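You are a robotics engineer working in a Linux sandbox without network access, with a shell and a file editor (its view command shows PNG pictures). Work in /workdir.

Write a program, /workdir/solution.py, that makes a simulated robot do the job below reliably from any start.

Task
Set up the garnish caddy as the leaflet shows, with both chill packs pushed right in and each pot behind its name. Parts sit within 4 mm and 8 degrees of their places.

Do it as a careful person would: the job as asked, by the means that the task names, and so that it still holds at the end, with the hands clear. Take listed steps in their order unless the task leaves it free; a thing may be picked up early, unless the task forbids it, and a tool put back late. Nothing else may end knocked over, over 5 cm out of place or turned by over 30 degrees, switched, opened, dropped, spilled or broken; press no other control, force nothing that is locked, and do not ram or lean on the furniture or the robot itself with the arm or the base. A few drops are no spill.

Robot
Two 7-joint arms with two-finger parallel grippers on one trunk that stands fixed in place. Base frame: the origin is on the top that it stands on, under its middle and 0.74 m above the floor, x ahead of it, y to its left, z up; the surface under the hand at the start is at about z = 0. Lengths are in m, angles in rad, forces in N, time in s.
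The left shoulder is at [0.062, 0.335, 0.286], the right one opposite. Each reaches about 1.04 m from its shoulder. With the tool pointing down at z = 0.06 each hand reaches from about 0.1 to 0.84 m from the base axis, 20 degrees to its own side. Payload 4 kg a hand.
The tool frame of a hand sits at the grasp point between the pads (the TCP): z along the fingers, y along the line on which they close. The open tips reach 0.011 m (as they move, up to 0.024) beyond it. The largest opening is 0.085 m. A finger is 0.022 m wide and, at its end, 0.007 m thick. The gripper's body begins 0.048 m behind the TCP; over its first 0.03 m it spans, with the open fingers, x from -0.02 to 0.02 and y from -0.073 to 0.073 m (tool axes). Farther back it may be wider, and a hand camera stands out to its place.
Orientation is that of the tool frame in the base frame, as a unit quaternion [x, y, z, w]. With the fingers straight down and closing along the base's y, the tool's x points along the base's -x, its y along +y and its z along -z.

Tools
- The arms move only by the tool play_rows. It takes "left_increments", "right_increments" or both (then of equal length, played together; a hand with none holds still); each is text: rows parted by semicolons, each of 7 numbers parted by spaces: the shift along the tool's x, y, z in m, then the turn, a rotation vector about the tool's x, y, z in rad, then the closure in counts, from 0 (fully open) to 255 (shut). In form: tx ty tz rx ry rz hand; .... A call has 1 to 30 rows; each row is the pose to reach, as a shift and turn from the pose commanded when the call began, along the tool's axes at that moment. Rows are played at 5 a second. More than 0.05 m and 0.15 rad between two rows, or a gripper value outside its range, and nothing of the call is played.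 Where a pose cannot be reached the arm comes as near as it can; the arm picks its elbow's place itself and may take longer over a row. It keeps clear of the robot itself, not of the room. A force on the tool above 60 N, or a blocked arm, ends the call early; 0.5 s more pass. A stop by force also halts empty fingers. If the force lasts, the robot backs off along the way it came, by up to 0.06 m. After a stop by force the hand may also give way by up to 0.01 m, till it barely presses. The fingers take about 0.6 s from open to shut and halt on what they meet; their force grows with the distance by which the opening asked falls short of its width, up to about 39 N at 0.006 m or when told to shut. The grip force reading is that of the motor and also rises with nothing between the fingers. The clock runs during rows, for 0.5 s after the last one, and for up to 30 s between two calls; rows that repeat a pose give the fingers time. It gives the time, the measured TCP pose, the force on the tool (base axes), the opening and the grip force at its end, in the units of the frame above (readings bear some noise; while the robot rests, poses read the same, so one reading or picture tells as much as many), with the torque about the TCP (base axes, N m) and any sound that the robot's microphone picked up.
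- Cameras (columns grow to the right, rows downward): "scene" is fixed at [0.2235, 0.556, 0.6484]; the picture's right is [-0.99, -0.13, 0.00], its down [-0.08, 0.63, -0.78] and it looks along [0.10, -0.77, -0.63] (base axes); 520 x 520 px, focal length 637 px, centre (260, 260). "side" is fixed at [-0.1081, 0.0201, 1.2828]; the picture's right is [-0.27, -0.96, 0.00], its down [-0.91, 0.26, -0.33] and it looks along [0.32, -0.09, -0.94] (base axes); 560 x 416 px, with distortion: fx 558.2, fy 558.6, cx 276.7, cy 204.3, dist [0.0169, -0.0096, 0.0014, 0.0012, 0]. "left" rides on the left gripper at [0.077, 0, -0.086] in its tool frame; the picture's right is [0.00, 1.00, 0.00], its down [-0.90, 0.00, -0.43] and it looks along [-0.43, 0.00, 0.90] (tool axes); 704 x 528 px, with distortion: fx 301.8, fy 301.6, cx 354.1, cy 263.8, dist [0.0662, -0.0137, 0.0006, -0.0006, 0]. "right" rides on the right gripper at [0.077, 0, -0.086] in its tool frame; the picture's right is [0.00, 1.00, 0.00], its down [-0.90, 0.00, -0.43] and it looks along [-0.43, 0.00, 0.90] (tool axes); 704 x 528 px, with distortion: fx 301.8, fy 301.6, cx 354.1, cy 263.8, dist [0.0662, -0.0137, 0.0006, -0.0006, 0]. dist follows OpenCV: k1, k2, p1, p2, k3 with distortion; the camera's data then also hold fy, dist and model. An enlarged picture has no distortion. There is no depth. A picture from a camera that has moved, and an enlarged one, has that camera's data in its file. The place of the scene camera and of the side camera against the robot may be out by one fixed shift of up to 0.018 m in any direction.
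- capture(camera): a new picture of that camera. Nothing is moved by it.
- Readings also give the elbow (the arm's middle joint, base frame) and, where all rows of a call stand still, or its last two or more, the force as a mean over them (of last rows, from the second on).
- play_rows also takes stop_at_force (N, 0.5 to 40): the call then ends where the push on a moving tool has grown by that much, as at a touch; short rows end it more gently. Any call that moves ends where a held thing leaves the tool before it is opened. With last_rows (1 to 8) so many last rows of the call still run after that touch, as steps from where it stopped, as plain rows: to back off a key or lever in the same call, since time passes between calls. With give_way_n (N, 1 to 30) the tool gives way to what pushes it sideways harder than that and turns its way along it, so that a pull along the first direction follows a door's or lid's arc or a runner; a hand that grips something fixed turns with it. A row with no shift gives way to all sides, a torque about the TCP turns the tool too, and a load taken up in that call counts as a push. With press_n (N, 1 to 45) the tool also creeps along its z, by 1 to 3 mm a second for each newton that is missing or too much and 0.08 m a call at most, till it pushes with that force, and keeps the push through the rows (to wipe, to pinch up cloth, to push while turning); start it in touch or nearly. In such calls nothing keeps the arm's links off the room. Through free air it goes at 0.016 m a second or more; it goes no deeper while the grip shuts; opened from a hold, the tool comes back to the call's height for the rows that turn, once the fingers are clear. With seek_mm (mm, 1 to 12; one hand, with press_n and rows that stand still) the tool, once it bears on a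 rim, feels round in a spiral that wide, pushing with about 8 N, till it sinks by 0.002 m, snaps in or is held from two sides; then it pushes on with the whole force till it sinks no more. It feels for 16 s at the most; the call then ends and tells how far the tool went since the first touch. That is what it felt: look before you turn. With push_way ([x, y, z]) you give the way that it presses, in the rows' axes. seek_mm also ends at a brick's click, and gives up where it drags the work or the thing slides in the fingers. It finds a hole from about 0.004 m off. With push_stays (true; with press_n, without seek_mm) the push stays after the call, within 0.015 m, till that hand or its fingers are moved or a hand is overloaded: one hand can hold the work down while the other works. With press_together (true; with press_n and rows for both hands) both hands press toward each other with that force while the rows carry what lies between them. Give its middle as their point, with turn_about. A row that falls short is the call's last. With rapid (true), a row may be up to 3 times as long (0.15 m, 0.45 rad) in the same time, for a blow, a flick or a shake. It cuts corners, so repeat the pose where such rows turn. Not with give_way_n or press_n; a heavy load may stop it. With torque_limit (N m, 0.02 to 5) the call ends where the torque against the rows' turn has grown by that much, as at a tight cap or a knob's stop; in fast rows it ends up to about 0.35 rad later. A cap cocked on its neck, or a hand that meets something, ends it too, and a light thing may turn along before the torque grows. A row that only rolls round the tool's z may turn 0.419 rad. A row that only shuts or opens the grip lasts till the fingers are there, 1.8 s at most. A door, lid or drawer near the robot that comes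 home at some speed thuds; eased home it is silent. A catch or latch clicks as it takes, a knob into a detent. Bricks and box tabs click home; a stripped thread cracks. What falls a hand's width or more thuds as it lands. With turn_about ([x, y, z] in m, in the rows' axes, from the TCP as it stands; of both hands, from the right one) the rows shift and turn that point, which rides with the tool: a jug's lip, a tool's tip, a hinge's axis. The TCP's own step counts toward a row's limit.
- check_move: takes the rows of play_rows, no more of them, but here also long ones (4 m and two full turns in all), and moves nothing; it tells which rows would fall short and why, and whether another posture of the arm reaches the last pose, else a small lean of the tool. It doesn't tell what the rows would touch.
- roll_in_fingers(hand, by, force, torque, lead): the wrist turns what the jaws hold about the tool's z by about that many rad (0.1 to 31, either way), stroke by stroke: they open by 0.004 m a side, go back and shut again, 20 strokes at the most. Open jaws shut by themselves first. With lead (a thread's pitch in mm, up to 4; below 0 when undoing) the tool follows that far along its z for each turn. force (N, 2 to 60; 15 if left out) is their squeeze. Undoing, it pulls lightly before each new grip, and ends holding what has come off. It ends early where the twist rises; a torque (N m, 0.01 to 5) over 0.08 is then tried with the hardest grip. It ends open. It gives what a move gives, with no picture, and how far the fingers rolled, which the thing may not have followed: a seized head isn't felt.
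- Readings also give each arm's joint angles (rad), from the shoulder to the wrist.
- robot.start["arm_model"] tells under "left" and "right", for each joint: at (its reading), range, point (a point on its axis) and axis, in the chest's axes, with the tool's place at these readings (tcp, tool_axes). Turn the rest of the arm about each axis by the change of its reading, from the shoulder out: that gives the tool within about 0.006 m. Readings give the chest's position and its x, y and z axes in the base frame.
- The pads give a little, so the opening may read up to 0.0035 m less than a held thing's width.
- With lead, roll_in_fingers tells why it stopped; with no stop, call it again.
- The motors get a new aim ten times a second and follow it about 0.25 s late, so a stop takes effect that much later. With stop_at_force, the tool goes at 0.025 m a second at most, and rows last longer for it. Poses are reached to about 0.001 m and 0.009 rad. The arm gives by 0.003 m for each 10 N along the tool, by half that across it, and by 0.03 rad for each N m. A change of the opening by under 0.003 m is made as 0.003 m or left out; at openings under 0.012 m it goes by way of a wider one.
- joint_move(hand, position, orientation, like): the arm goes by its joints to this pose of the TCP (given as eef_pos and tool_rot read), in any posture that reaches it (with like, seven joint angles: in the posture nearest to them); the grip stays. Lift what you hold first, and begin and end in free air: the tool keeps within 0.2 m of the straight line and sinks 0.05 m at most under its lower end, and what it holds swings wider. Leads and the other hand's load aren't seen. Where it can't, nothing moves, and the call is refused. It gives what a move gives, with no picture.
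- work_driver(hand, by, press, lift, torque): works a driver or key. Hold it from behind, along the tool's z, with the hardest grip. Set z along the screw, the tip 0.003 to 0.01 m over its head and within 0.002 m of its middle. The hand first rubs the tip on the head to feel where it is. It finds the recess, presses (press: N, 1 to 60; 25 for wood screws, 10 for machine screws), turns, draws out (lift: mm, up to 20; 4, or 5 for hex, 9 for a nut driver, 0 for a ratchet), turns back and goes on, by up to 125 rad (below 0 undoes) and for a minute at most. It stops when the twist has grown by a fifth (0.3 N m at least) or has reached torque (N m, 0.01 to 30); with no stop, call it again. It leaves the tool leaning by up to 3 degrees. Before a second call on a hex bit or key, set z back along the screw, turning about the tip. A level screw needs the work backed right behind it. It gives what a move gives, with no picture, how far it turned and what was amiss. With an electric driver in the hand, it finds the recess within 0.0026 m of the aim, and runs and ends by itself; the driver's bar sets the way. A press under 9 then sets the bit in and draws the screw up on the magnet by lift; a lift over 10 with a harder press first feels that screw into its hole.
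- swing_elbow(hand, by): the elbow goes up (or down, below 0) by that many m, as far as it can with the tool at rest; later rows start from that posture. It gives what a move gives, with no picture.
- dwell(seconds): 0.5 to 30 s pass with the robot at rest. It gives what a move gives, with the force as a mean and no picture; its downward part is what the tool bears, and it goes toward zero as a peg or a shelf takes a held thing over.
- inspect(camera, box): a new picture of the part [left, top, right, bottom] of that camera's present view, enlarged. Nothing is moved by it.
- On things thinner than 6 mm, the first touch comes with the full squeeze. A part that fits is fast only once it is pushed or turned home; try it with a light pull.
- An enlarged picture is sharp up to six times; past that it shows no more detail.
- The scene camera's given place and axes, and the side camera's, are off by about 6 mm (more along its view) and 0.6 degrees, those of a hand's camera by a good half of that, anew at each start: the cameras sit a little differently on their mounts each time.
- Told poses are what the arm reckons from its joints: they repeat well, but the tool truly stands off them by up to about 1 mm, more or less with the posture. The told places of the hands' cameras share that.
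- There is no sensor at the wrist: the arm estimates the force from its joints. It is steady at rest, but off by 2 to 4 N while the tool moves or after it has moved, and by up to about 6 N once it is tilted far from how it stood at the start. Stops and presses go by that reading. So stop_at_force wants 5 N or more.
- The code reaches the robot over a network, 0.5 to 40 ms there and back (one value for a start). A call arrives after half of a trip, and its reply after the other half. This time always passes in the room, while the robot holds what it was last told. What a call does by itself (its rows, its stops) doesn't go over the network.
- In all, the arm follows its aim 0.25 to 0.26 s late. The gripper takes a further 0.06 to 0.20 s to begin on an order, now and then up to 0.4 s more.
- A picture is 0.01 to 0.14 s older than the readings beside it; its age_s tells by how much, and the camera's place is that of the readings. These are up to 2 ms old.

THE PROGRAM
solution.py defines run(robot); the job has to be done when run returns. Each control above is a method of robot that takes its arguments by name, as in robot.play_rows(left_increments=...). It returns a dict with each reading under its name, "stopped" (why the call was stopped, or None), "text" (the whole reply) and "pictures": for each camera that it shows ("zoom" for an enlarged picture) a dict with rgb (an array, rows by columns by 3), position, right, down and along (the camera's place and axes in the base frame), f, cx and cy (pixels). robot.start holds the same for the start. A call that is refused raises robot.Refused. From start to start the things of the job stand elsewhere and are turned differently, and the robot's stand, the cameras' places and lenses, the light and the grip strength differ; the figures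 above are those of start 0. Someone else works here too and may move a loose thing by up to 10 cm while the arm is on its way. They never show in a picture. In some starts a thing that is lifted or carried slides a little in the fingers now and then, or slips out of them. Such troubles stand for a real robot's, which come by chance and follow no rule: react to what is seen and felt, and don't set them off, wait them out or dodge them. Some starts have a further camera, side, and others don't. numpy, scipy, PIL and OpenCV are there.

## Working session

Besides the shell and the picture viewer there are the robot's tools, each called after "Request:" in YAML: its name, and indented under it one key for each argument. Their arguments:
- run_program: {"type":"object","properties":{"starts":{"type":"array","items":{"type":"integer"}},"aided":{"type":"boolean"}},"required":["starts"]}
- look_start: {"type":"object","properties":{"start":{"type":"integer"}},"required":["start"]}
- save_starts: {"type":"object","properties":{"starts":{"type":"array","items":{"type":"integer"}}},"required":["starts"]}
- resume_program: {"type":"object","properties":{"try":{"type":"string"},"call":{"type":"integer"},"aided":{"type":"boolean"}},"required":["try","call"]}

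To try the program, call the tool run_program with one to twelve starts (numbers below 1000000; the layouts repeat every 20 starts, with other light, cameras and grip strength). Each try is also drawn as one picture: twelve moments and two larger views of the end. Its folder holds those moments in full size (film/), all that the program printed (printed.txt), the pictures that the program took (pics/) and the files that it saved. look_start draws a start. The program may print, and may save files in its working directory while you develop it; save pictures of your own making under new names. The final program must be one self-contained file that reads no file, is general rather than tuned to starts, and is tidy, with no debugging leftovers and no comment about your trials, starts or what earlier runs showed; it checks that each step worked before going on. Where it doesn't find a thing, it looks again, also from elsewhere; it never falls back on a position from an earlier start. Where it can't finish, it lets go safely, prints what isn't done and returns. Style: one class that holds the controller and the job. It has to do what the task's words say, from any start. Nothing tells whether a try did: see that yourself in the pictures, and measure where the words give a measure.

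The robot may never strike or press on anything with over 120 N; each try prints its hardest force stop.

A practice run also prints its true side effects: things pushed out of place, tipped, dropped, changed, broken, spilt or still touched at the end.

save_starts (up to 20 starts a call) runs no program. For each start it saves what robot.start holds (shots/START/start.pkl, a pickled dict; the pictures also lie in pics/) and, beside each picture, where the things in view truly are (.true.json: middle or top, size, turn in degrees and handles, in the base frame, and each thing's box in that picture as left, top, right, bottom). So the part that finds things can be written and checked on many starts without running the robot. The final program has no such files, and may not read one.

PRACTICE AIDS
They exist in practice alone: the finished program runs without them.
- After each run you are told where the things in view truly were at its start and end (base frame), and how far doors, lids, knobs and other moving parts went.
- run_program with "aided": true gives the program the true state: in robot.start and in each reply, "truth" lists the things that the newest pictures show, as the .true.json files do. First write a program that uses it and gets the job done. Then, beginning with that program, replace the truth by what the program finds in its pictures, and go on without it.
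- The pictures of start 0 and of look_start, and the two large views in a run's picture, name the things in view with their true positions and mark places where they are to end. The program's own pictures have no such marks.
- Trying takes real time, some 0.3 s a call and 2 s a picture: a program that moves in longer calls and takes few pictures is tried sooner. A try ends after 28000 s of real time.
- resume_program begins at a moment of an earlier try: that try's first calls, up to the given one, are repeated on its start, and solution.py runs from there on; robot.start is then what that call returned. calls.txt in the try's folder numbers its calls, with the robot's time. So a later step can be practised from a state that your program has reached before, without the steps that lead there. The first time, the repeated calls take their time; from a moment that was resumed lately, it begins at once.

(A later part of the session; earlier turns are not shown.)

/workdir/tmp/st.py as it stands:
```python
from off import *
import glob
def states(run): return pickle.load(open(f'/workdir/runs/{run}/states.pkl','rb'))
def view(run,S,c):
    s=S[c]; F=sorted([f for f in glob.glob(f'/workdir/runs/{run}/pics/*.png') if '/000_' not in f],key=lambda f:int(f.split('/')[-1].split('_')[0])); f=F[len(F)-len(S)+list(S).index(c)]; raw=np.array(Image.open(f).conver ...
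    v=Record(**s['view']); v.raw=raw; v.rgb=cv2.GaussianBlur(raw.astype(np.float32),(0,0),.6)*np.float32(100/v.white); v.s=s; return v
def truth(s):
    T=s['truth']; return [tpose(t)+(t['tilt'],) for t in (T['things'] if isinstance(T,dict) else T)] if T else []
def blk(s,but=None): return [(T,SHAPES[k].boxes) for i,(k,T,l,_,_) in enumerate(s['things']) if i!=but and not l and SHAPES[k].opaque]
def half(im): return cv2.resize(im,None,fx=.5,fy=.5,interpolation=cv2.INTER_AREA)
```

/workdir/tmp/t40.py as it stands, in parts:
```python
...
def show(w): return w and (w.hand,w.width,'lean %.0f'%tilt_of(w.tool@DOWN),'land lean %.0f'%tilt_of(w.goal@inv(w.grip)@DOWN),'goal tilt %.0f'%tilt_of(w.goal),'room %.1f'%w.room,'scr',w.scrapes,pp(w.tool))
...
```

```bash
cd /workdir; p(){ awk -v a=$2 -v b=$3 '{c=substr($1,2)+0} c>=a&&c<=b' runs/017_start$1/log.txt | grep -vE "sits_in .* False|> (views|hunt|make_room|free)" | sed -e 's/  */ /g' -e "s/array(//g" -e "s/, / /g" -e "s/'//g" | cut -c1-200; echo; }; p 215 357 388; p 215 317 340; p 212 249 275; p 203 262 310; p 201 451 475; p 201 545 566
```

```text
[357 718s] fallen_pose 5 views [244.11 -92.04 14.64 66.37 -88.88 -67.63] cpu 4.7
[357 718s] note_rest divider [244.11 -92.04 13.3 -1.26 -90. 0. ] tilt 90 askew None true-est [-0.1 -0.4 0.7] tilt 90
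[357 718s] way_out divider cpu 1.2 (right w 58 lean 30 tool [242.65 -92.  34.02 178.74 -30.  180. ]) grip [-11.63 0.  17.22 -0.  60.  -0. ]) goal [ 245.81 -111.31 56.  180.  0.  180. ]) room 6.0 scr)
[357 718s] > move_out right divider
[368 742s] feel touch short [0.1 0.0 -4.5]
[369 744s] shut_on divider w 57.2
[369 744s] > put_down right
[371 746s] CALL stopped (right hand): the held thing left the tool; the commanded pose is now the measured [heard: thud] F [-0.1 -1.4 0.6] at [0.1926 -0.1643 0.1559]
[372 753s] !! put_down RuntimeError(the divider slipped out of the fingers)

[317 616s] fallen_pose 5 views [430.47 100.07 40.22 -29.71 -0.05 89.92] cpu 8.1
[317 616s] note_rest divider [430.47 100.07 41. -29.71 -0. 90. ] tilt 90 askew None true-est [0.4 0. 0. ] tilt 90
[317 616s] way_out divider cpu 4.6 (right w 2.6 lean 30 tool [ 416.14 74.96 75.97 -119.71 30.  180. ]) grip [ -7.55 0.  44.74 -90.  0.  -120. ]) goal [245.81 -91.31 12.  -0.  0.  0. ]) room 2.0 )
[317 616s] > move_out right divider
[328 658s] shut_on divider w 2.7
[328 658s] > put_down right
[333 667s] check_grip divider [0.87 0.98] true-est [-0.4 -0.3 0.9] tilt 0

[249 517s] fallen_pose 5 views [ 270.89 -230.08 14.06 26.04 -88.89 -56.16] cpu 0.2
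[249 517s] note_rest divider [ 270.9 -230.08 13.3 -30.11 -90. 0. ] tilt 90 askew None true-est [0.1 0. 0.7] tilt 90
[249 517s] way_out divider cpu 3.6 (right w 58 lean 30 tool [ 251.47 -218.82 34.02 -30.11 30.  180. ]) grip [ 29.81 0.  6.72 180.  60.  -0. ]) goal [ 309.94 -296.23 56.  120.19 -0.  180. ]) room 18.4 
[249 517s] > move_out left divider
[261 547s] feel touch short [-0.0 0.1 -4.5]
[262 549s] shut_on divider w 57.6
[262 549s] > put_down right
[263 552s] REFUSED joint_move it found no way there; nothing moved
[267 558s] check_grip divider [0.97 0.99] true-est [-0.1 0.3 -0.3] tilt 1

[262 589s] fallen_pose 5 views [ 206.21 -116.61 13.76 -163.86 -86.16 -16.6 ] cpu 0.2
[262 589s] note_rest divider [ 206.17 -116.63 13.3 179.53 -90. 0. ] tilt 90 askew None true-est [-0.2 0.8 0.7] tilt 90
[262 589s] way_out divider cpu 1.7 (right w 58 lean 45 tool [ 230.83 -116.83 33.27 179.53 -45.  180. ]) grip [ 3.32 0.  31.56 0.  45.  180. ]) goal [ 244.56 -154.69 12.  89.83 0.  0. ]) room 2.5 scr)
[262 589s] > move_out right divider
[272 616s] feel touch short [-9.0 0.1 -8.6]
[272 616s] !! move_out RuntimeError(the fingers met something by the divider)
[291 678s] fallen_pose 5 views [ 206.08 -116.59 14.5 -167.59 -87. -12.82] cpu 0.1
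[291 678s] note_rest divider [ 206.05 -116.59 13.3 179.59 -90. 0. ] tilt 90 askew None true-est [-0.1 0.8 0.7] tilt 90
[291 678s] way_out divider cpu 0.9 (right w 58 lean 30 tool [ 248.59 -116.9  34.02 179.59 -30.  180. ]) grip [ 26.48 0.  39.22 0.  60.  180. ]) goal [ 224.67 -114.63 12.  179.83 0.  0. ]) room 13.6 sc
[291 678s] > move_out right divider
[302 706s] feel touch short [0.0 -0.2 -4.5]
[303 708s] shut_on divider w 57.6
[303 708s] > put_down right
[304 710s] REFUSED joint_move it found no way there; nothing moved
[306 715s] CALL stopped in row 8 (right hand): the held thing left the tool; the commanded pose is now the [] F [-3.7 0.4 -1.5] at [0.2035 -0.1148 0.0737]
[306 717s] !! put_down RuntimeError(the divider slipped out of the fingers)

[451 934s] fallen_pose 5 views [279.1 107.37 35.58 -77.33 -89.45 72.63] cpu 0.3
[451 934s] note_rest lemon pot [279.1 107.37 36. -4.7 -90. 0. ] tilt 90 askew None true-est [-0.2 0.6 -0. ] tilt 90
[451 934s] way_out lemon pot cpu 3.6 (right w 48 lean 30 tool [255.17 109.34 37.24 175.3  30.  180. ]) grip [ -20.17 0.  13.08 -180.  60.  -180. ]) goal [ 245.36 -239.36 12.  -30.12 0.  0. ]) room 20.
[451 934s] > move_out left lemon pot
[463 960s] shut_on lemon pot w 49.6
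[463 960s] > put_down right
[464 962s] REFUSED joint_move it found no way there; nothing moved
[467 973s] ELBOW right [0.602 0.941 1.168 1.963 -0.545 1.95 -2.641] [0.348 -0.143 0.5289]
[468 978s] CALL stopped in row 8 (right hand): the held thing left the tool; the commanded pose is now the [] F [-1.8 -0.3 1.1] at [0.2467 -0.2397 0.0776]
[468 980s] !! put_down RuntimeError(the lemon pot slipped out of the fingers)
[470 982s] ELBOW right [0.572 1.026 1.108 1.977 -0.611 1.885 -2.611] [0.37 -0.1412 0.4989]
[471 984s] ELBOW right [0.599 0.941 1.157 1.96 -0.548 1.948 -2.648] [0.349 -0.144 0.5291]

[546 1193s] < pick left grip [ 0.01 -0.22 54.22 -179.99 0.22 179.94] sup 0.78/1.00 true-est [ 0.6 1.1 -0.3] tilt 0 w 48.1
[547 1193s] CALL stopped in row 9 (left hand): the held thing left the tool; the commanded pose is now the [] F [-0.1 -0.4 0.5] at [0.2859 -0.2602 0.1624]
[547 1195s] !! fill RuntimeError(the lemon pot slipped out of the fingers)
[565 1256s] fallen_pose 5 views [ 284.37 -259.87 12.92 29.09 0.5 0.62] cpu 5.8
[565 1256s] note_rest lemon pot [ 284.69 -260. 12. 29.08 0. 0. ] tilt 0 upright None true-est [ 0.3 -0. -0. ] tilt 0
[565 1256s] > survey left
```

```bash
cd /workdir/tmp; cat > t43.py <<'EOF'
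from dd import *
ims=[]
for run,c in [('017_start200',616),('017_start202',579),('017_start206',465),('017_start212',605)]:
    S=states(run); cs=[k for k in S if k<=c][-5:]
    T=[t for k in cs for t in (S[k]['truth']['things'] if isinstance(S[k]['truth'],dict) else S[k]['truth']) if t['name']=='clear hood'][-1]; print(run,T)
    for k in cs[:3]: ims.append(cv2.resize(view(run,S,k).raw,None,fx=.8,fy=.8,interpolation=cv2.INTER_AREA))
show(ims,3)
EOF
python3 t43.py
```

```text
017_start200 {'name': 'clear hood', 'centre': [0.517, -0.086, 0.045], 'size': [0.227, 0.066, 0.059], 'yaw': -89.0, 'tilt': 91, 'foot_top_z': [0.012, 0.079]}
017_start202 {'name': 'clear hood', 'centre': [0.453, -0.034, 0.04], 'size': [0.227, 0.066, 0.059], 'yaw': -90.0, 'tilt': 136, 'foot_top_z': [-0.005, 0.085]}
017_start206 {'name': 'clear hood', 'centre': [0.501, -0.052, 0.04], 'size': [0.227, 0.066, 0.059], 'yaw': -91.0, 'tilt': 138, 'foot_top_z': [-0.006, 0.086]}
017_start212 {'name': 'clear hood', 'centre': [0.513, -0.038, 0.038], 'size': [0.227, 0.066, 0.059], 'yaw': -89.0, 'tilt': 152, 'foot_top_z': [-0.004, 0.08]}
```

View /workdir/tmp/m.png

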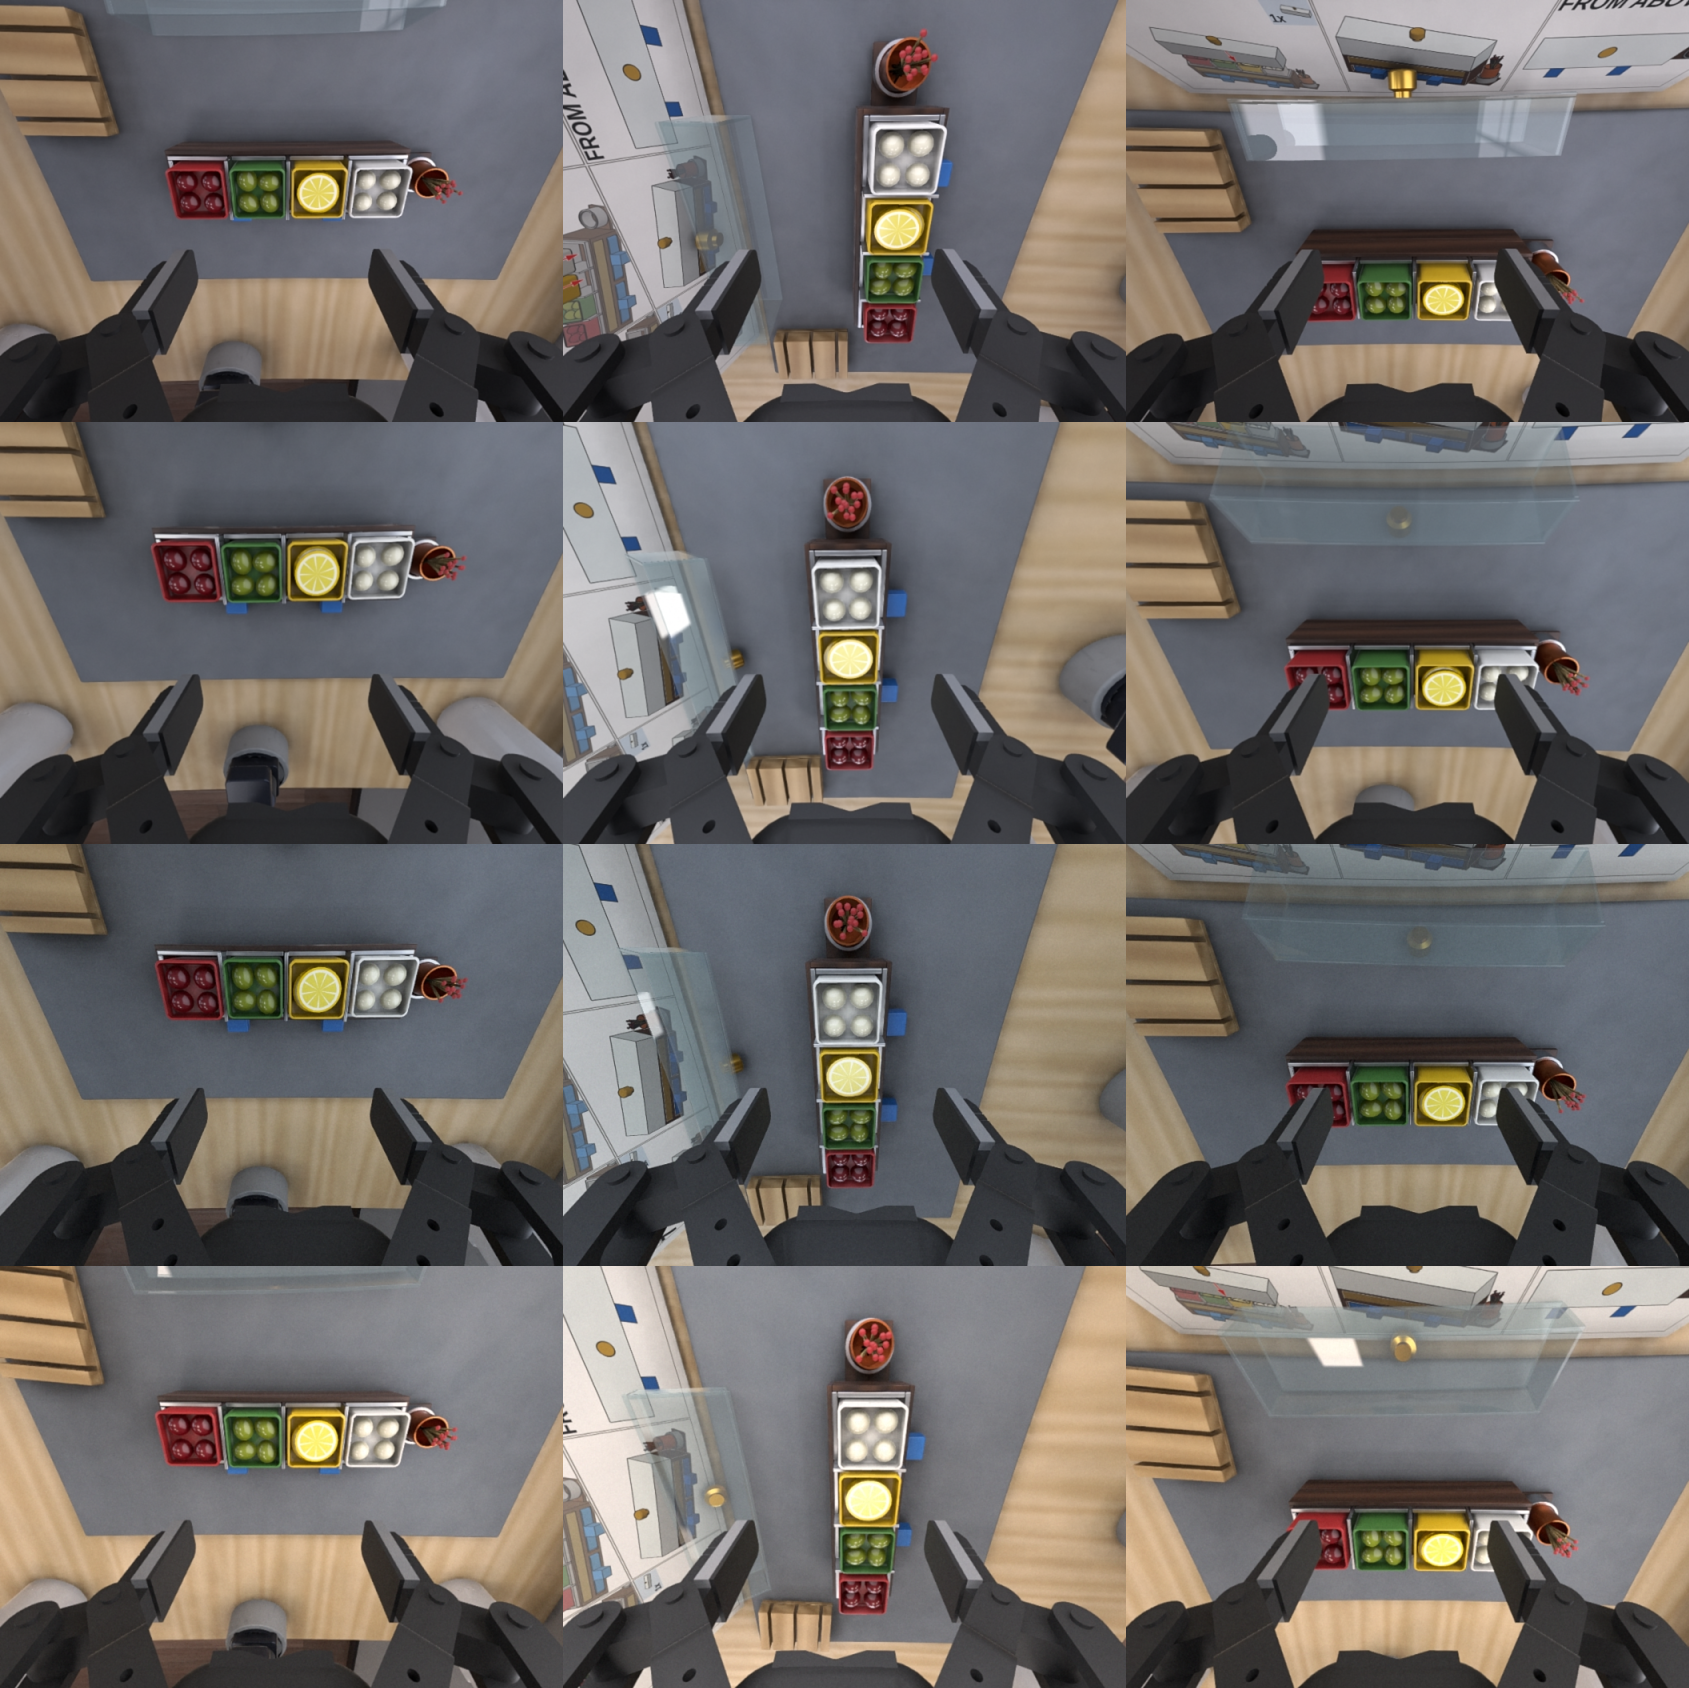

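```bash
cd /workdir && cp -r src src_v16 && wc src/*.py && sed -n 1,450p src/a_head.py
```

```text
   884   5567  42845 src/a_head.py
   979   5487  50479 src/b_job.py
   102    814   6348 src/c_dev.py
    28    273   1764 src/d_drop.py
  1993  12141 101436 total
"""Set up the garnish caddy as its leaflet shows.

Lengths are in mm and angles in degrees, except where they pass to or from the robot. A pose is
a 4x4 matrix in the base frame. A thing's own frame sits at the middle of its underside; the
caddy's x runs toward its ring and its y toward its back.
"""
import contextlib
import functools
import itertools
from types import SimpleNamespace as Record

import cv2
import numpy as np
from numpy.linalg import inv, norm
from scipy.ndimage import gaussian_filter, maximum_filter
from scipy.optimize import least_squares
from scipy.spatial.distance import cdist
from scipy.spatial.transform import Rotation

HANDS = ('left', 'right')
BOARD_TOP = 12.0
WALL = -480.0
UP = np.array([0.0, 0.0, 1.0])


# ---------------------------------------------------------------- geometry

def frame(x=0.0, y=0.0, z=0.0, yaw=0.0, pitch=0.0, roll=0.0):
    pose = np.eye(4)
    pose[:3, :3] = Rotation.from_euler('ZYX', [yaw, pitch, roll], degrees=True).as_matrix()
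    pose[:3, 3] = x, y, z
    return pose


def apply(pose, points):
    return np.asarray(points) @ pose[:3, :3].T + pose[:3, 3]


def shifted(pose, shift):
    pose = pose.copy()
    pose[:3, 3] += shift
    return pose


def turned(pose, turn):
    """The pose turned about its own origin by a rotation vector in base axes."""
    pose = pose.copy()
    pose[:3, :3] = Rotation.from_rotvec(turn, degrees=True).as_matrix() @ pose[:3, :3]
    return pose


def difference(pose, origin):
    """Shift and rotation vector, in base axes, that take origin to pose."""
    turn = Rotation.from_matrix(pose[:3, :3] @ origin[:3, :3].T).as_rotvec(degrees=True)
    return pose[:3, 3] - origin[:3, 3], turn


def is_near(pose, other, distance, angle):
    shift, turn = difference(pose, other)
    return norm(shift) < distance and norm(turn) < angle


def levelled(pose, pivot):
    """The pose tipped about a point of its own till the steepest of its axes is vertical."""
    axis = pose[:3, np.abs(pose[2, :3]).argmax()]
    way = np.cross(axis * np.sign(axis[2]), UP)
    level = turned(pose, unit(way) * np.degrees(np.arcsin(norm(way))))
    return shifted(level, apply(pose, pivot) - apply(level, pivot))


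def spin_of(pose, origin):
    """The part about the vertical of the turn that takes origin to pose."""
    quaternion = Rotation.from_matrix(pose[:3, :3] @ origin[:3, :3].T).as_quat()
    return wrap(2 * np.degrees(np.arctan2(quaternion[2], quaternion[3])))


def unit(vectors):
    return vectors / np.maximum(norm(vectors, axis=-1, keepdims=True), 1e-9)


def dot(a, b):
    return (a * b).sum(-1)


def wrap(angle):
    return (angle + 180) % 360 - 180


def yaw_of(pose):
    return np.degrees(np.arctan2(pose[1, 0], pose[0, 0]))


def tilt_of(pose):
    return np.degrees(np.arccos(np.clip(pose[2, 2], -1, 1)))


def grid(*axes):
    return np.stack(np.meshgrid(*axes, indexing='ij'), -1).reshape(-1, len(axes)).astype(float)


def box(half_x, half_y, bottom, top, x=0.0, y=0.0):
    return [[x - half_x, y - half_y, bottom], [x + half_x, y + half_y, top]]


def walls(half_x, half_y, thick, bottom, top):
    return [wall for side in (-1, 1) for wall in (
        box(half_x, thick / 2, bottom, top, y=side * (half_y - thick / 2)),
        box(thick / 2, half_y, bottom, top, x=side * (half_x - thick / 2)))]


def skin(boxes, spacing=6.0):
    """Points that cover the surfaces of boxes."""
    points = []
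    for low, high in np.asarray(boxes, float):
        full = grid(*(np.linspace(a, b, int((b - a) / spacing) + 2) for a, b in zip(low, high)))
        points.append(full[((full == low) | (full == high)).any(1)])
    return np.vstack(points)


def gap_to(points, pose, boxes):
    """Distance of each point from the nearest of the boxes at pose, below 0 inside one."""
    local = apply(inv(pose), points)[..., None, :]
    excess = np.maximum(boxes[:, 0] - local, local - boxes[:, 1])
    return (norm(np.maximum(excess, 0), axis=-1) + np.minimum(excess.max(-1), 0)).min(-1)


def least_gap(points, solids):
    """Distance of each point from the table and the nearest of the solids (pose, boxes)."""
    return np.min([gap_to(points, *solid) for solid in solids] + [points[..., 2]], axis=0)


def shaded(points, eye, pose, boxes):
    """Which points the boxes at pose hide from the eye."""
    back = inv(pose)
    local = apply(back, points)
    ray = unit(apply(back, eye) - local)[:, None] + 1e-9
    near = (boxes[:, 0] + 0.3 - local[:, None]) / ray
    far = (boxes[:, 1] - 0.3 - local[:, None]) / ray
    enter, leave = np.minimum(near, far).max(-1), np.maximum(near, far).min(-1)
    return (leave > np.maximum(enter, 1.0)).any(1)


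# ---------------------------------------------------------------- the arms and grippers

DOWN = np.diag([-1.0, 1.0, -1.0, 1.0])
SPARE = 8.0
MOST_LEAN = 63.0


def tip_reach(opening):
    """How far the fingertips stand beyond the TCP."""
    return 24 - 57.15 + np.sqrt(57.15 ** 2 - (opening / 2 - 5.8) ** 2)


def finger_boxes(opening):
    tip, inner = tip_reach(opening), opening / 2
    boxes = [box(20, 73, -78, -48)]
    for side in (-1, 1):
        boxes += [box(11, 3.7, tip - 38, tip, y=side * (inner + 3.7)),
                  box(11, 5, tip - 24, tip - 8, y=side * (inner + 7)),
                  box(13.5, 7.5, tip - 70, tip - 24, y=side * (inner + 8.5)),
                  box(15, 9, tip - 72, tip - 43, y=side * (inner + 22))]
    return np.array(boxes)


WRIST_BOXES = np.array([box(45, 60, -220, -78), box(48, 48, -350, -220),
                        box(25, 45, -130, -76, x=66), box(8, 45, -130, -92, x=94)], float)
WRIST_CORNERS = skin(WRIST_BOXES, 999)


@functools.cache
def hand_skin(opening):
    return np.vstack([skin(finger_boxes(opening), 5), skin(WRIST_BOXES, 20)])


@functools.cache
def hand_corners(width):
    """The corners of a hand that is shut on a width, and of one that is opened from it."""
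    return skin([*finger_boxes(width), *finger_boxes(width + SPARE), *WRIST_BOXES], 999)


def pinch(width, half_x, half_z, **place):
    """Two opposite faces: their distance, and the plane between them, with y across it."""
    return Record(width=width, place=frame(**place), half=np.array([half_x, 0, half_z]))


def pinching_tools(shape, pose, floor):
    """Tool poses that take a thing by two faces from above, the fingertips at most touching the
    floor or what the thing lies on. Those of one family differ by no more than a shift."""
    surface = apply(pose, shape.skin)
    for faces, angle in itertools.product(shape.pinches, range(0, 360, 15)):
        plane = pose @ faces.place
        if abs(plane[2, 1]) > 0.7 or tilt_of(plane @ frame(pitch=angle) @ DOWN) > MOST_LEAN:
            continue
        tip, upward = tip_reach(faces.width), UP - plane[2, 1] * plane[:3, 1]
        dense = grid(np.linspace(-1, 1, 15), [0], np.linspace(-1, 1, 61)) * faces.half
        anchors = grid(np.linspace(-1, 1, 5), [0], np.linspace(-1, 1, 5))
        anchors = np.unique(anchors * np.maximum(faces.half - 6, 0), axis=0)
        for anchor, depth, yaw in itertools.product(anchors, (4, 10), (0, 180)):
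            tool = plane @ frame(*anchor, pitch=angle) @ frame(z=depth - tip, yaw=yaw)
            corners = apply(tool, hand_corners(faces.width))
            sunk = max(surface[:, 2].min() - corners[:, 2].min(),
                       -least_gap(corners, [floor]).min())
            tool = shifted(tool, upward / upward[2] * max(0, sunk))
            x, _, z = apply(inv(tool) @ plane, dense).T
            touched = (np.abs(x) < 11) & (z < tip) & (z > tip - 35)
            area = 4 * faces.half[0] * faces.half[2] * touched.mean()
            gap = gap_to(surface, tool, finger_boxes(faces.width + SPARE)).min()
            if area > 4 and gap > 2:
                lever = apply(plane, dense[touched].mean(0)) - apply(pose, shape.patch[:3])
                yield Record(tool=tool, grip=inv(tool) @ pose, width=faces.width,
                             family=(id(faces), angle, yaw), room=None, scrapes=sunk > -0.5,
                             cost=400 / np.sqrt(min(area, 200)) + norm(lever))


def grip(width, tip_height, yaw=0.0, y=0.0, play=0.3):
    """How a thing is taken: its width between the pads, the tool's pose in its frame, and how far
    it may be turned in the pads, which square up what has flat sides."""
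    return {'width': width, 'play': play,
            'grip': frame(0, y, tip_height + tip_reach(width), yaw) @ DOWN}


def pose_from(position, axes):
    pose = np.eye(4)
    pose[:3, :3] = Rotation.from_matrix(axes).as_matrix()
    pose[:3, 3] = np.asarray(position) * 1000
    return pose


def arm_from(start, hand):
    model = start['arm_model'][hand]
    chest = pose_from(start['chest position'], np.transpose(start['chest axes']))
    points = apply(chest, np.array(model['point']) * 1000)
    return Record(at=np.array(model['at']), limits=np.array(model['range']), points=points,
                  axes=unit(np.array(model['axis']) @ chest[:3, :3].T), shoulder=points[1],
                  tool=chest @ pose_from(model['tcp'], np.transpose(model['tool_axes'])),
                  side=1 if hand == 'right' else -1)


def arm_at(arm, joints):
    """The tool's pose at these joint angles (rad), and the joints' places and axes."""
    moved, points, axes = np.eye(4), [], []
    for point, axis, angle in zip(arm.points, arm.axes, joints - arm.at):
        points.append(apply(moved, point))
        axes.append(moved[:3, :3] @ axis)
        link = np.eye(4)
        link[:3, :3] = cv2.Rodrigues(axis * angle)[0]
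        link[:3, 3] = point - link[:3, :3] @ point
        moved = moved @ link
    return moved @ arm.tool, np.array(points), np.array(axes)


def links(arm, joints):
    """Points along the middle of an arm, and in its camera and knuckles."""
    tool, points, _ = arm_at(arm, joints)
    return np.vstack([*np.linspace(points, np.vstack([points[1:], tool[:3, 3]]), 6),
                      apply(tool, [[65, 0, -100], [0, 30, -55], [0, -30, -55]])])


def wrist_from_shoulder(arm, tool):
    return apply(tool, [0, 0, -310]) - arm.shoulder


def heading(arm, tool):
    x, y, _ = wrist_from_shoulder(arm, tool)
    return np.degrees(np.arctan2(y, x))


def is_steep(tool):
    return tilt_of(tool @ DOWN) < 20


def solve_joints(arm, tool, swivel):
    """Joint angles (rad) that reach a pose with the third one given and with a margin, or None."""
    way = heading(arm, tool)
    roll = wrap(180 + arm.side * (spin_of(tool, DOWN) - way))
    joints = np.radians([arm.side * way, 17, swivel, 97, 0, 63, roll])
    free = [0, 1, 3, 4, 5, 6]
    for _ in range(30):
        pose, points, axes = arm_at(arm, joints)
        shift, turn = difference(tool, pose)
        error = np.r_[shift / 1000, np.radians(turn)]
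        if np.abs(error).max() < 1e-3:
            joints[6] = np.radians(wrap(np.degrees(joints[6])))
            inside = (joints > arm.limits[:, 0] + 0.03) & (joints < arm.limits[:, 1] - 0.03)
            steady = abs(joints[6]) < 2.75 and (joints[5] > 0.4 or tilt_of(tool @ DOWN) < 10)
            return joints if inside.all() and steady and points[:, 1].min() > WALL + 70 else None
        slopes = np.c_[np.cross(axes, pose[:3, 3] - points) / 1000, axes][free].T
        change = slopes.T @ np.linalg.solve(slopes @ slopes.T + 1e-5 * np.eye(6), error)
        joints[free] += change * min(1, 0.4 / np.abs(change).max())
    return None


def posture(arm, *tools):
    """Joint angles that reach the first pose, and from there the others, with the elbow straight
    up, where it stays clear of the room, or for a leaning tool as near to that as may be; None
    if there are none."""
    if all(252 < norm(wrist_from_shoulder(arm, tool)) < 722 for tool in tools):
        for swivel in [0] if is_steep(tools[0]) else [0, 30, -30, 60, -60]:
            found = [solve_joints(arm, tool, swivel) for tool in tools]
            if all(joints is not None for joints in found) and np.ptp(found, axis=0).max() < 1:
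                return found[0]
    return None


def path_of(arm, roll, start, end, pace):
    """Tool poses at most pace apart, from where the last joint stands at roll (rad); the wrist
    turns the way in which it has room."""
    spin = spin_of(end, start)
    far = abs(spin) > 15 or norm((end - start)[:2, 3]) > 80
    if far and (joints := posture(arm, end)) is not None:
        wanted = (arm.side * np.degrees(joints[6] - roll)
                  + wrap(heading(arm, end) - heading(arm, start)))
        spin += 360 * round((wanted - spin) / 360)
    shift, lean = difference(end, turned(start, spin * UP))
    count = max(1, int(np.ceil(max(norm(shift) / pace, (abs(spin) + norm(lean)) / 7))))
    return [shifted(turned(turned(start, part * spin * UP), part * lean), part * shift)
            for part in np.arange(1, count + 1) / count]


# ---------------------------------------------------------------- what the things look like
# An edge sample holds six vectors: its place; the edge's direction; the normals of the two faces
# that meet there; the mix of R, G and B that drops by about 1 across it; and three traits: that
# it shows whenever its first face does (else only in the outline), the radius by which it is
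# rounded off, and that it mirrors things and so may be any change of colour.

def rounded(half_x, half_y, radius=0.0, x=0.0, y=0.0, steps=4):
    """Corners of a rounded rectangle, counter-clockwise."""
    corners = []
    for quarter, (sx, sy) in enumerate([(1, 1), (-1, 1), (-1, -1), (1, -1)]):
        for angle in np.radians(90 * quarter + np.linspace(0, 90, steps + 1)):
            corners.append([x + sx * (half_x - radius) + radius * np.cos(angle),
                            y + sy * (half_y - radius) + radius * np.sin(angle)])
    corners = np.array(corners)
    return corners[norm(corners - np.roll(corners, 1, 0), axis=1) > 1e-6]


def circle(radius, x=0.0):
    return rounded(radius, radius, radius, x, steps=8)


def edge(start, end, first, second, mix, spacing, traits=(0, 0, 0), least=1):
    start, end = np.asarray(start, float), np.asarray(end, float)
    count = max(least, round(norm(end - start) / spacing))
    return [[start + (k + 0.5) / count * (end - start), unit(end - start), first, second, mix,
             traits] for k in range(count)]


def sides_of(corners, height):
    corners = np.c_[corners, np.full(len(corners), height)]
    ends = np.roll(corners, -1, 0)
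    return zip(corners, ends, unit(np.cross(ends - corners, UP)))


def outline(corners, bottom, top, mix, spacing=3.0, bevels=(0, 0)):
    """Edges of an upright prism, with the radii of those on top and, if given, underneath."""
    sides, rise, samples = list(sides_of(corners, top)), UP * (top - bottom), []
    for (start, end, out), (_, _, before) in zip(sides, sides[-1:] + sides):
        samples += edge(start - rise, start, before, out, mix, spacing)
        for drop, normal, bevel in zip((0, rise), (UP, -UP), bevels):
            samples += edge(start - drop, end - drop, normal, out, mix, spacing, (0, bevel, 0))
    return samples


def face(corners, height, mix, spacing=3.0, least=1, hole=False):
    """Edges of a level face that is brighter than what is seen around it."""
    return [sample for start, end, out in sides_of(corners, height) for sample in
            edge(start, end, UP, -out if hole else out, mix, spacing, (1, 0, 0), least)]


def shape(edges, boxes, tint, patch, **more):
    """tint: ranges of hue, saturation and value; patch: middle and radius of what is so tinted;
    turns, stands: the turns about the vertical, and the others, that leave the thing the same;
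    lies: its poses on a side; mouth: half the width and the height of an open top; in_hand,
    fallen: the shape with other edges, for when it is held or lies any way up."""
    boxes = np.array(boxes, float)
    low, high = boxes[:, 0].min(0), boxes[:, 1].max(0)
    return Record(**{'edges': np.array(edges, float), 'boxes': boxes, 'skin': skin(boxes),
                     'middle': (low + high) / 2, 'half': (high - low) / 2,
                     'radius': norm(high - low) / 2, 'tint': tint, 'patch': np.array(patch, float),
                     'opaque': True, 'turns': [frame()], 'stands': [frame()], 'lies': [],
                     'pinches': [], 'mouth': None, 'in_hand': None, 'fallen': None, **more})


def on_sides(height, turns):
    return {'turns': turns, 'lies': [frame(-25, 0, height, pitch=90) @ turn for turn in turns]}


def with_edges(shape, edges):
    return Record(**{**vars(shape), 'edges': np.array(edges, float)})


METAL = np.array([0.0, 0.2, 0.8]) / 90
DARK = np.array([0.0, -0.5, -0.5]) / 50
SLOTS = (-53.6, 0.0, 53.6)
CELLS = (-80.4, -26.8, 26.8, 80.4)
BAYS = (-54.5, 54.5)
RING = 140.0
LINER_TOP = 55.5


def caddy_shape():
    edges = outline(rounded(113.7, 33.5), 6, 50, DARK, 6, [0])
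    ends = [-109.7] + [slot + side * 2.1 for slot in SLOTS for side in (-1, 1)] + [109.7]
    for side in (-1, 1):
        strips = [rounded((b - a) / 2, 1.73, 0, (a + b) / 2, side * 27.32)
                  for a, b in zip(ends[::2], ends[1::2])]
        for strip in strips + [rounded(1.9, 24.5, 0, side * 107.75)]:
            edges += face(strip, LINER_TOP, METAL, 5, least=2)
    edges += face(circle(19, RING), 24, METAL) + face(circle(16.4, RING), 24, METAL, hole=True)
    boxes = ([box(113.7, 33.5, 0, 28), box(18, 18, 0, 23, RING)]
             + walls(113.7, 33.5, 4.1, 28, 50) + walls(109.7, 29.05, 3.5, 28, LINER_TOP))
    return shape(edges, boxes, ((-40, 40), (0.12, 0.7), (15, 95)), (0, 0, 35, 90))


def pack_shape():
    mix = np.array([-1.0, 0.0, 1.0]) / 110
    edges = outline(rounded(49.5, 31, 6, y=12), 0, 16, mix, 3, (1.2, 1.2))
    edges = [sample for sample in edges if abs(sample[0][0]) > 13 or sample[0][1] > 0]
    edges += [sample for sample in outline(rounded(12, 12, y=-31), 0, 16, mix, 2, (1.2, 1.2))
              if sample[0][1] < -20]
    return shape(edges, [box(49.5, 31, 0, 16, y=12), box(12, 12, 0, 16, y=-31)],
                 ((195, 235), (0.35, 1), (70, 400)), (0, 9, 12, 40),
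                 pinches=[pinch(24, 12, 8, y=-31, z=8, yaw=90), pinch(62, 43, 8, y=12, z=8)],
                 **grip(24, 2, yaw=-90, y=-35))


def pot_shape(mix, *tint):
    return shape(outline(rounded(24, 24, 4.5), 0, 50, mix, 3, (0.8, 1.5)),
                 [box(24, 24, 0, 50)], tint, (0, 0, 25, 27),
                 pinches=[pinch(48, 19.5, 25, z=25), pinch(48, 19.5, 25, z=25, yaw=90),
                          pinch(50, 22, 22, z=25, roll=90)], mouth=(17, 48),
                 **on_sides(24, [frame(yaw=a) for a in (0, 90, 180, 270)]), **grip(48, 32))


def cup_shape():
    mix = np.array([1.0, 0.0, -1.0]) / 65
    tube = outline(circle(14.75), 0, 46, mix, 3, (0, 0.6))
    edges = [sample for sample in tube if sample[0][2] < 46] + face(circle(14.9), 46, mix)
    edges += face(circle(13.6), 46, np.array([0.4, 0.6, 0.0]) / 70, hole=True)
    cup = shape(edges, [box(14.7, 14.7, 0, 68)], ((2, 28), (0.5, 1), (35, 260)), (0, 0, 23, 18),
                skin=np.array([[x, y, z] for x, y in circle(14.7) for z in range(0, 69, 4)]),
                pinches=[pinch(29.3, 2, 23, z=23, yaw=a) for a in range(0, 180, 15)], mouth=(8, 46),
                **on_sides(14.7, [frame(yaw=a) for a in range(0, 360, 15)]), **grip(29.3, 22))
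    cup.fallen = with_edges(cup, tube)
    return cup


def divider_shape():
    """Between the fingers its top mirrors the dark hand, and little but its corners shows."""
```

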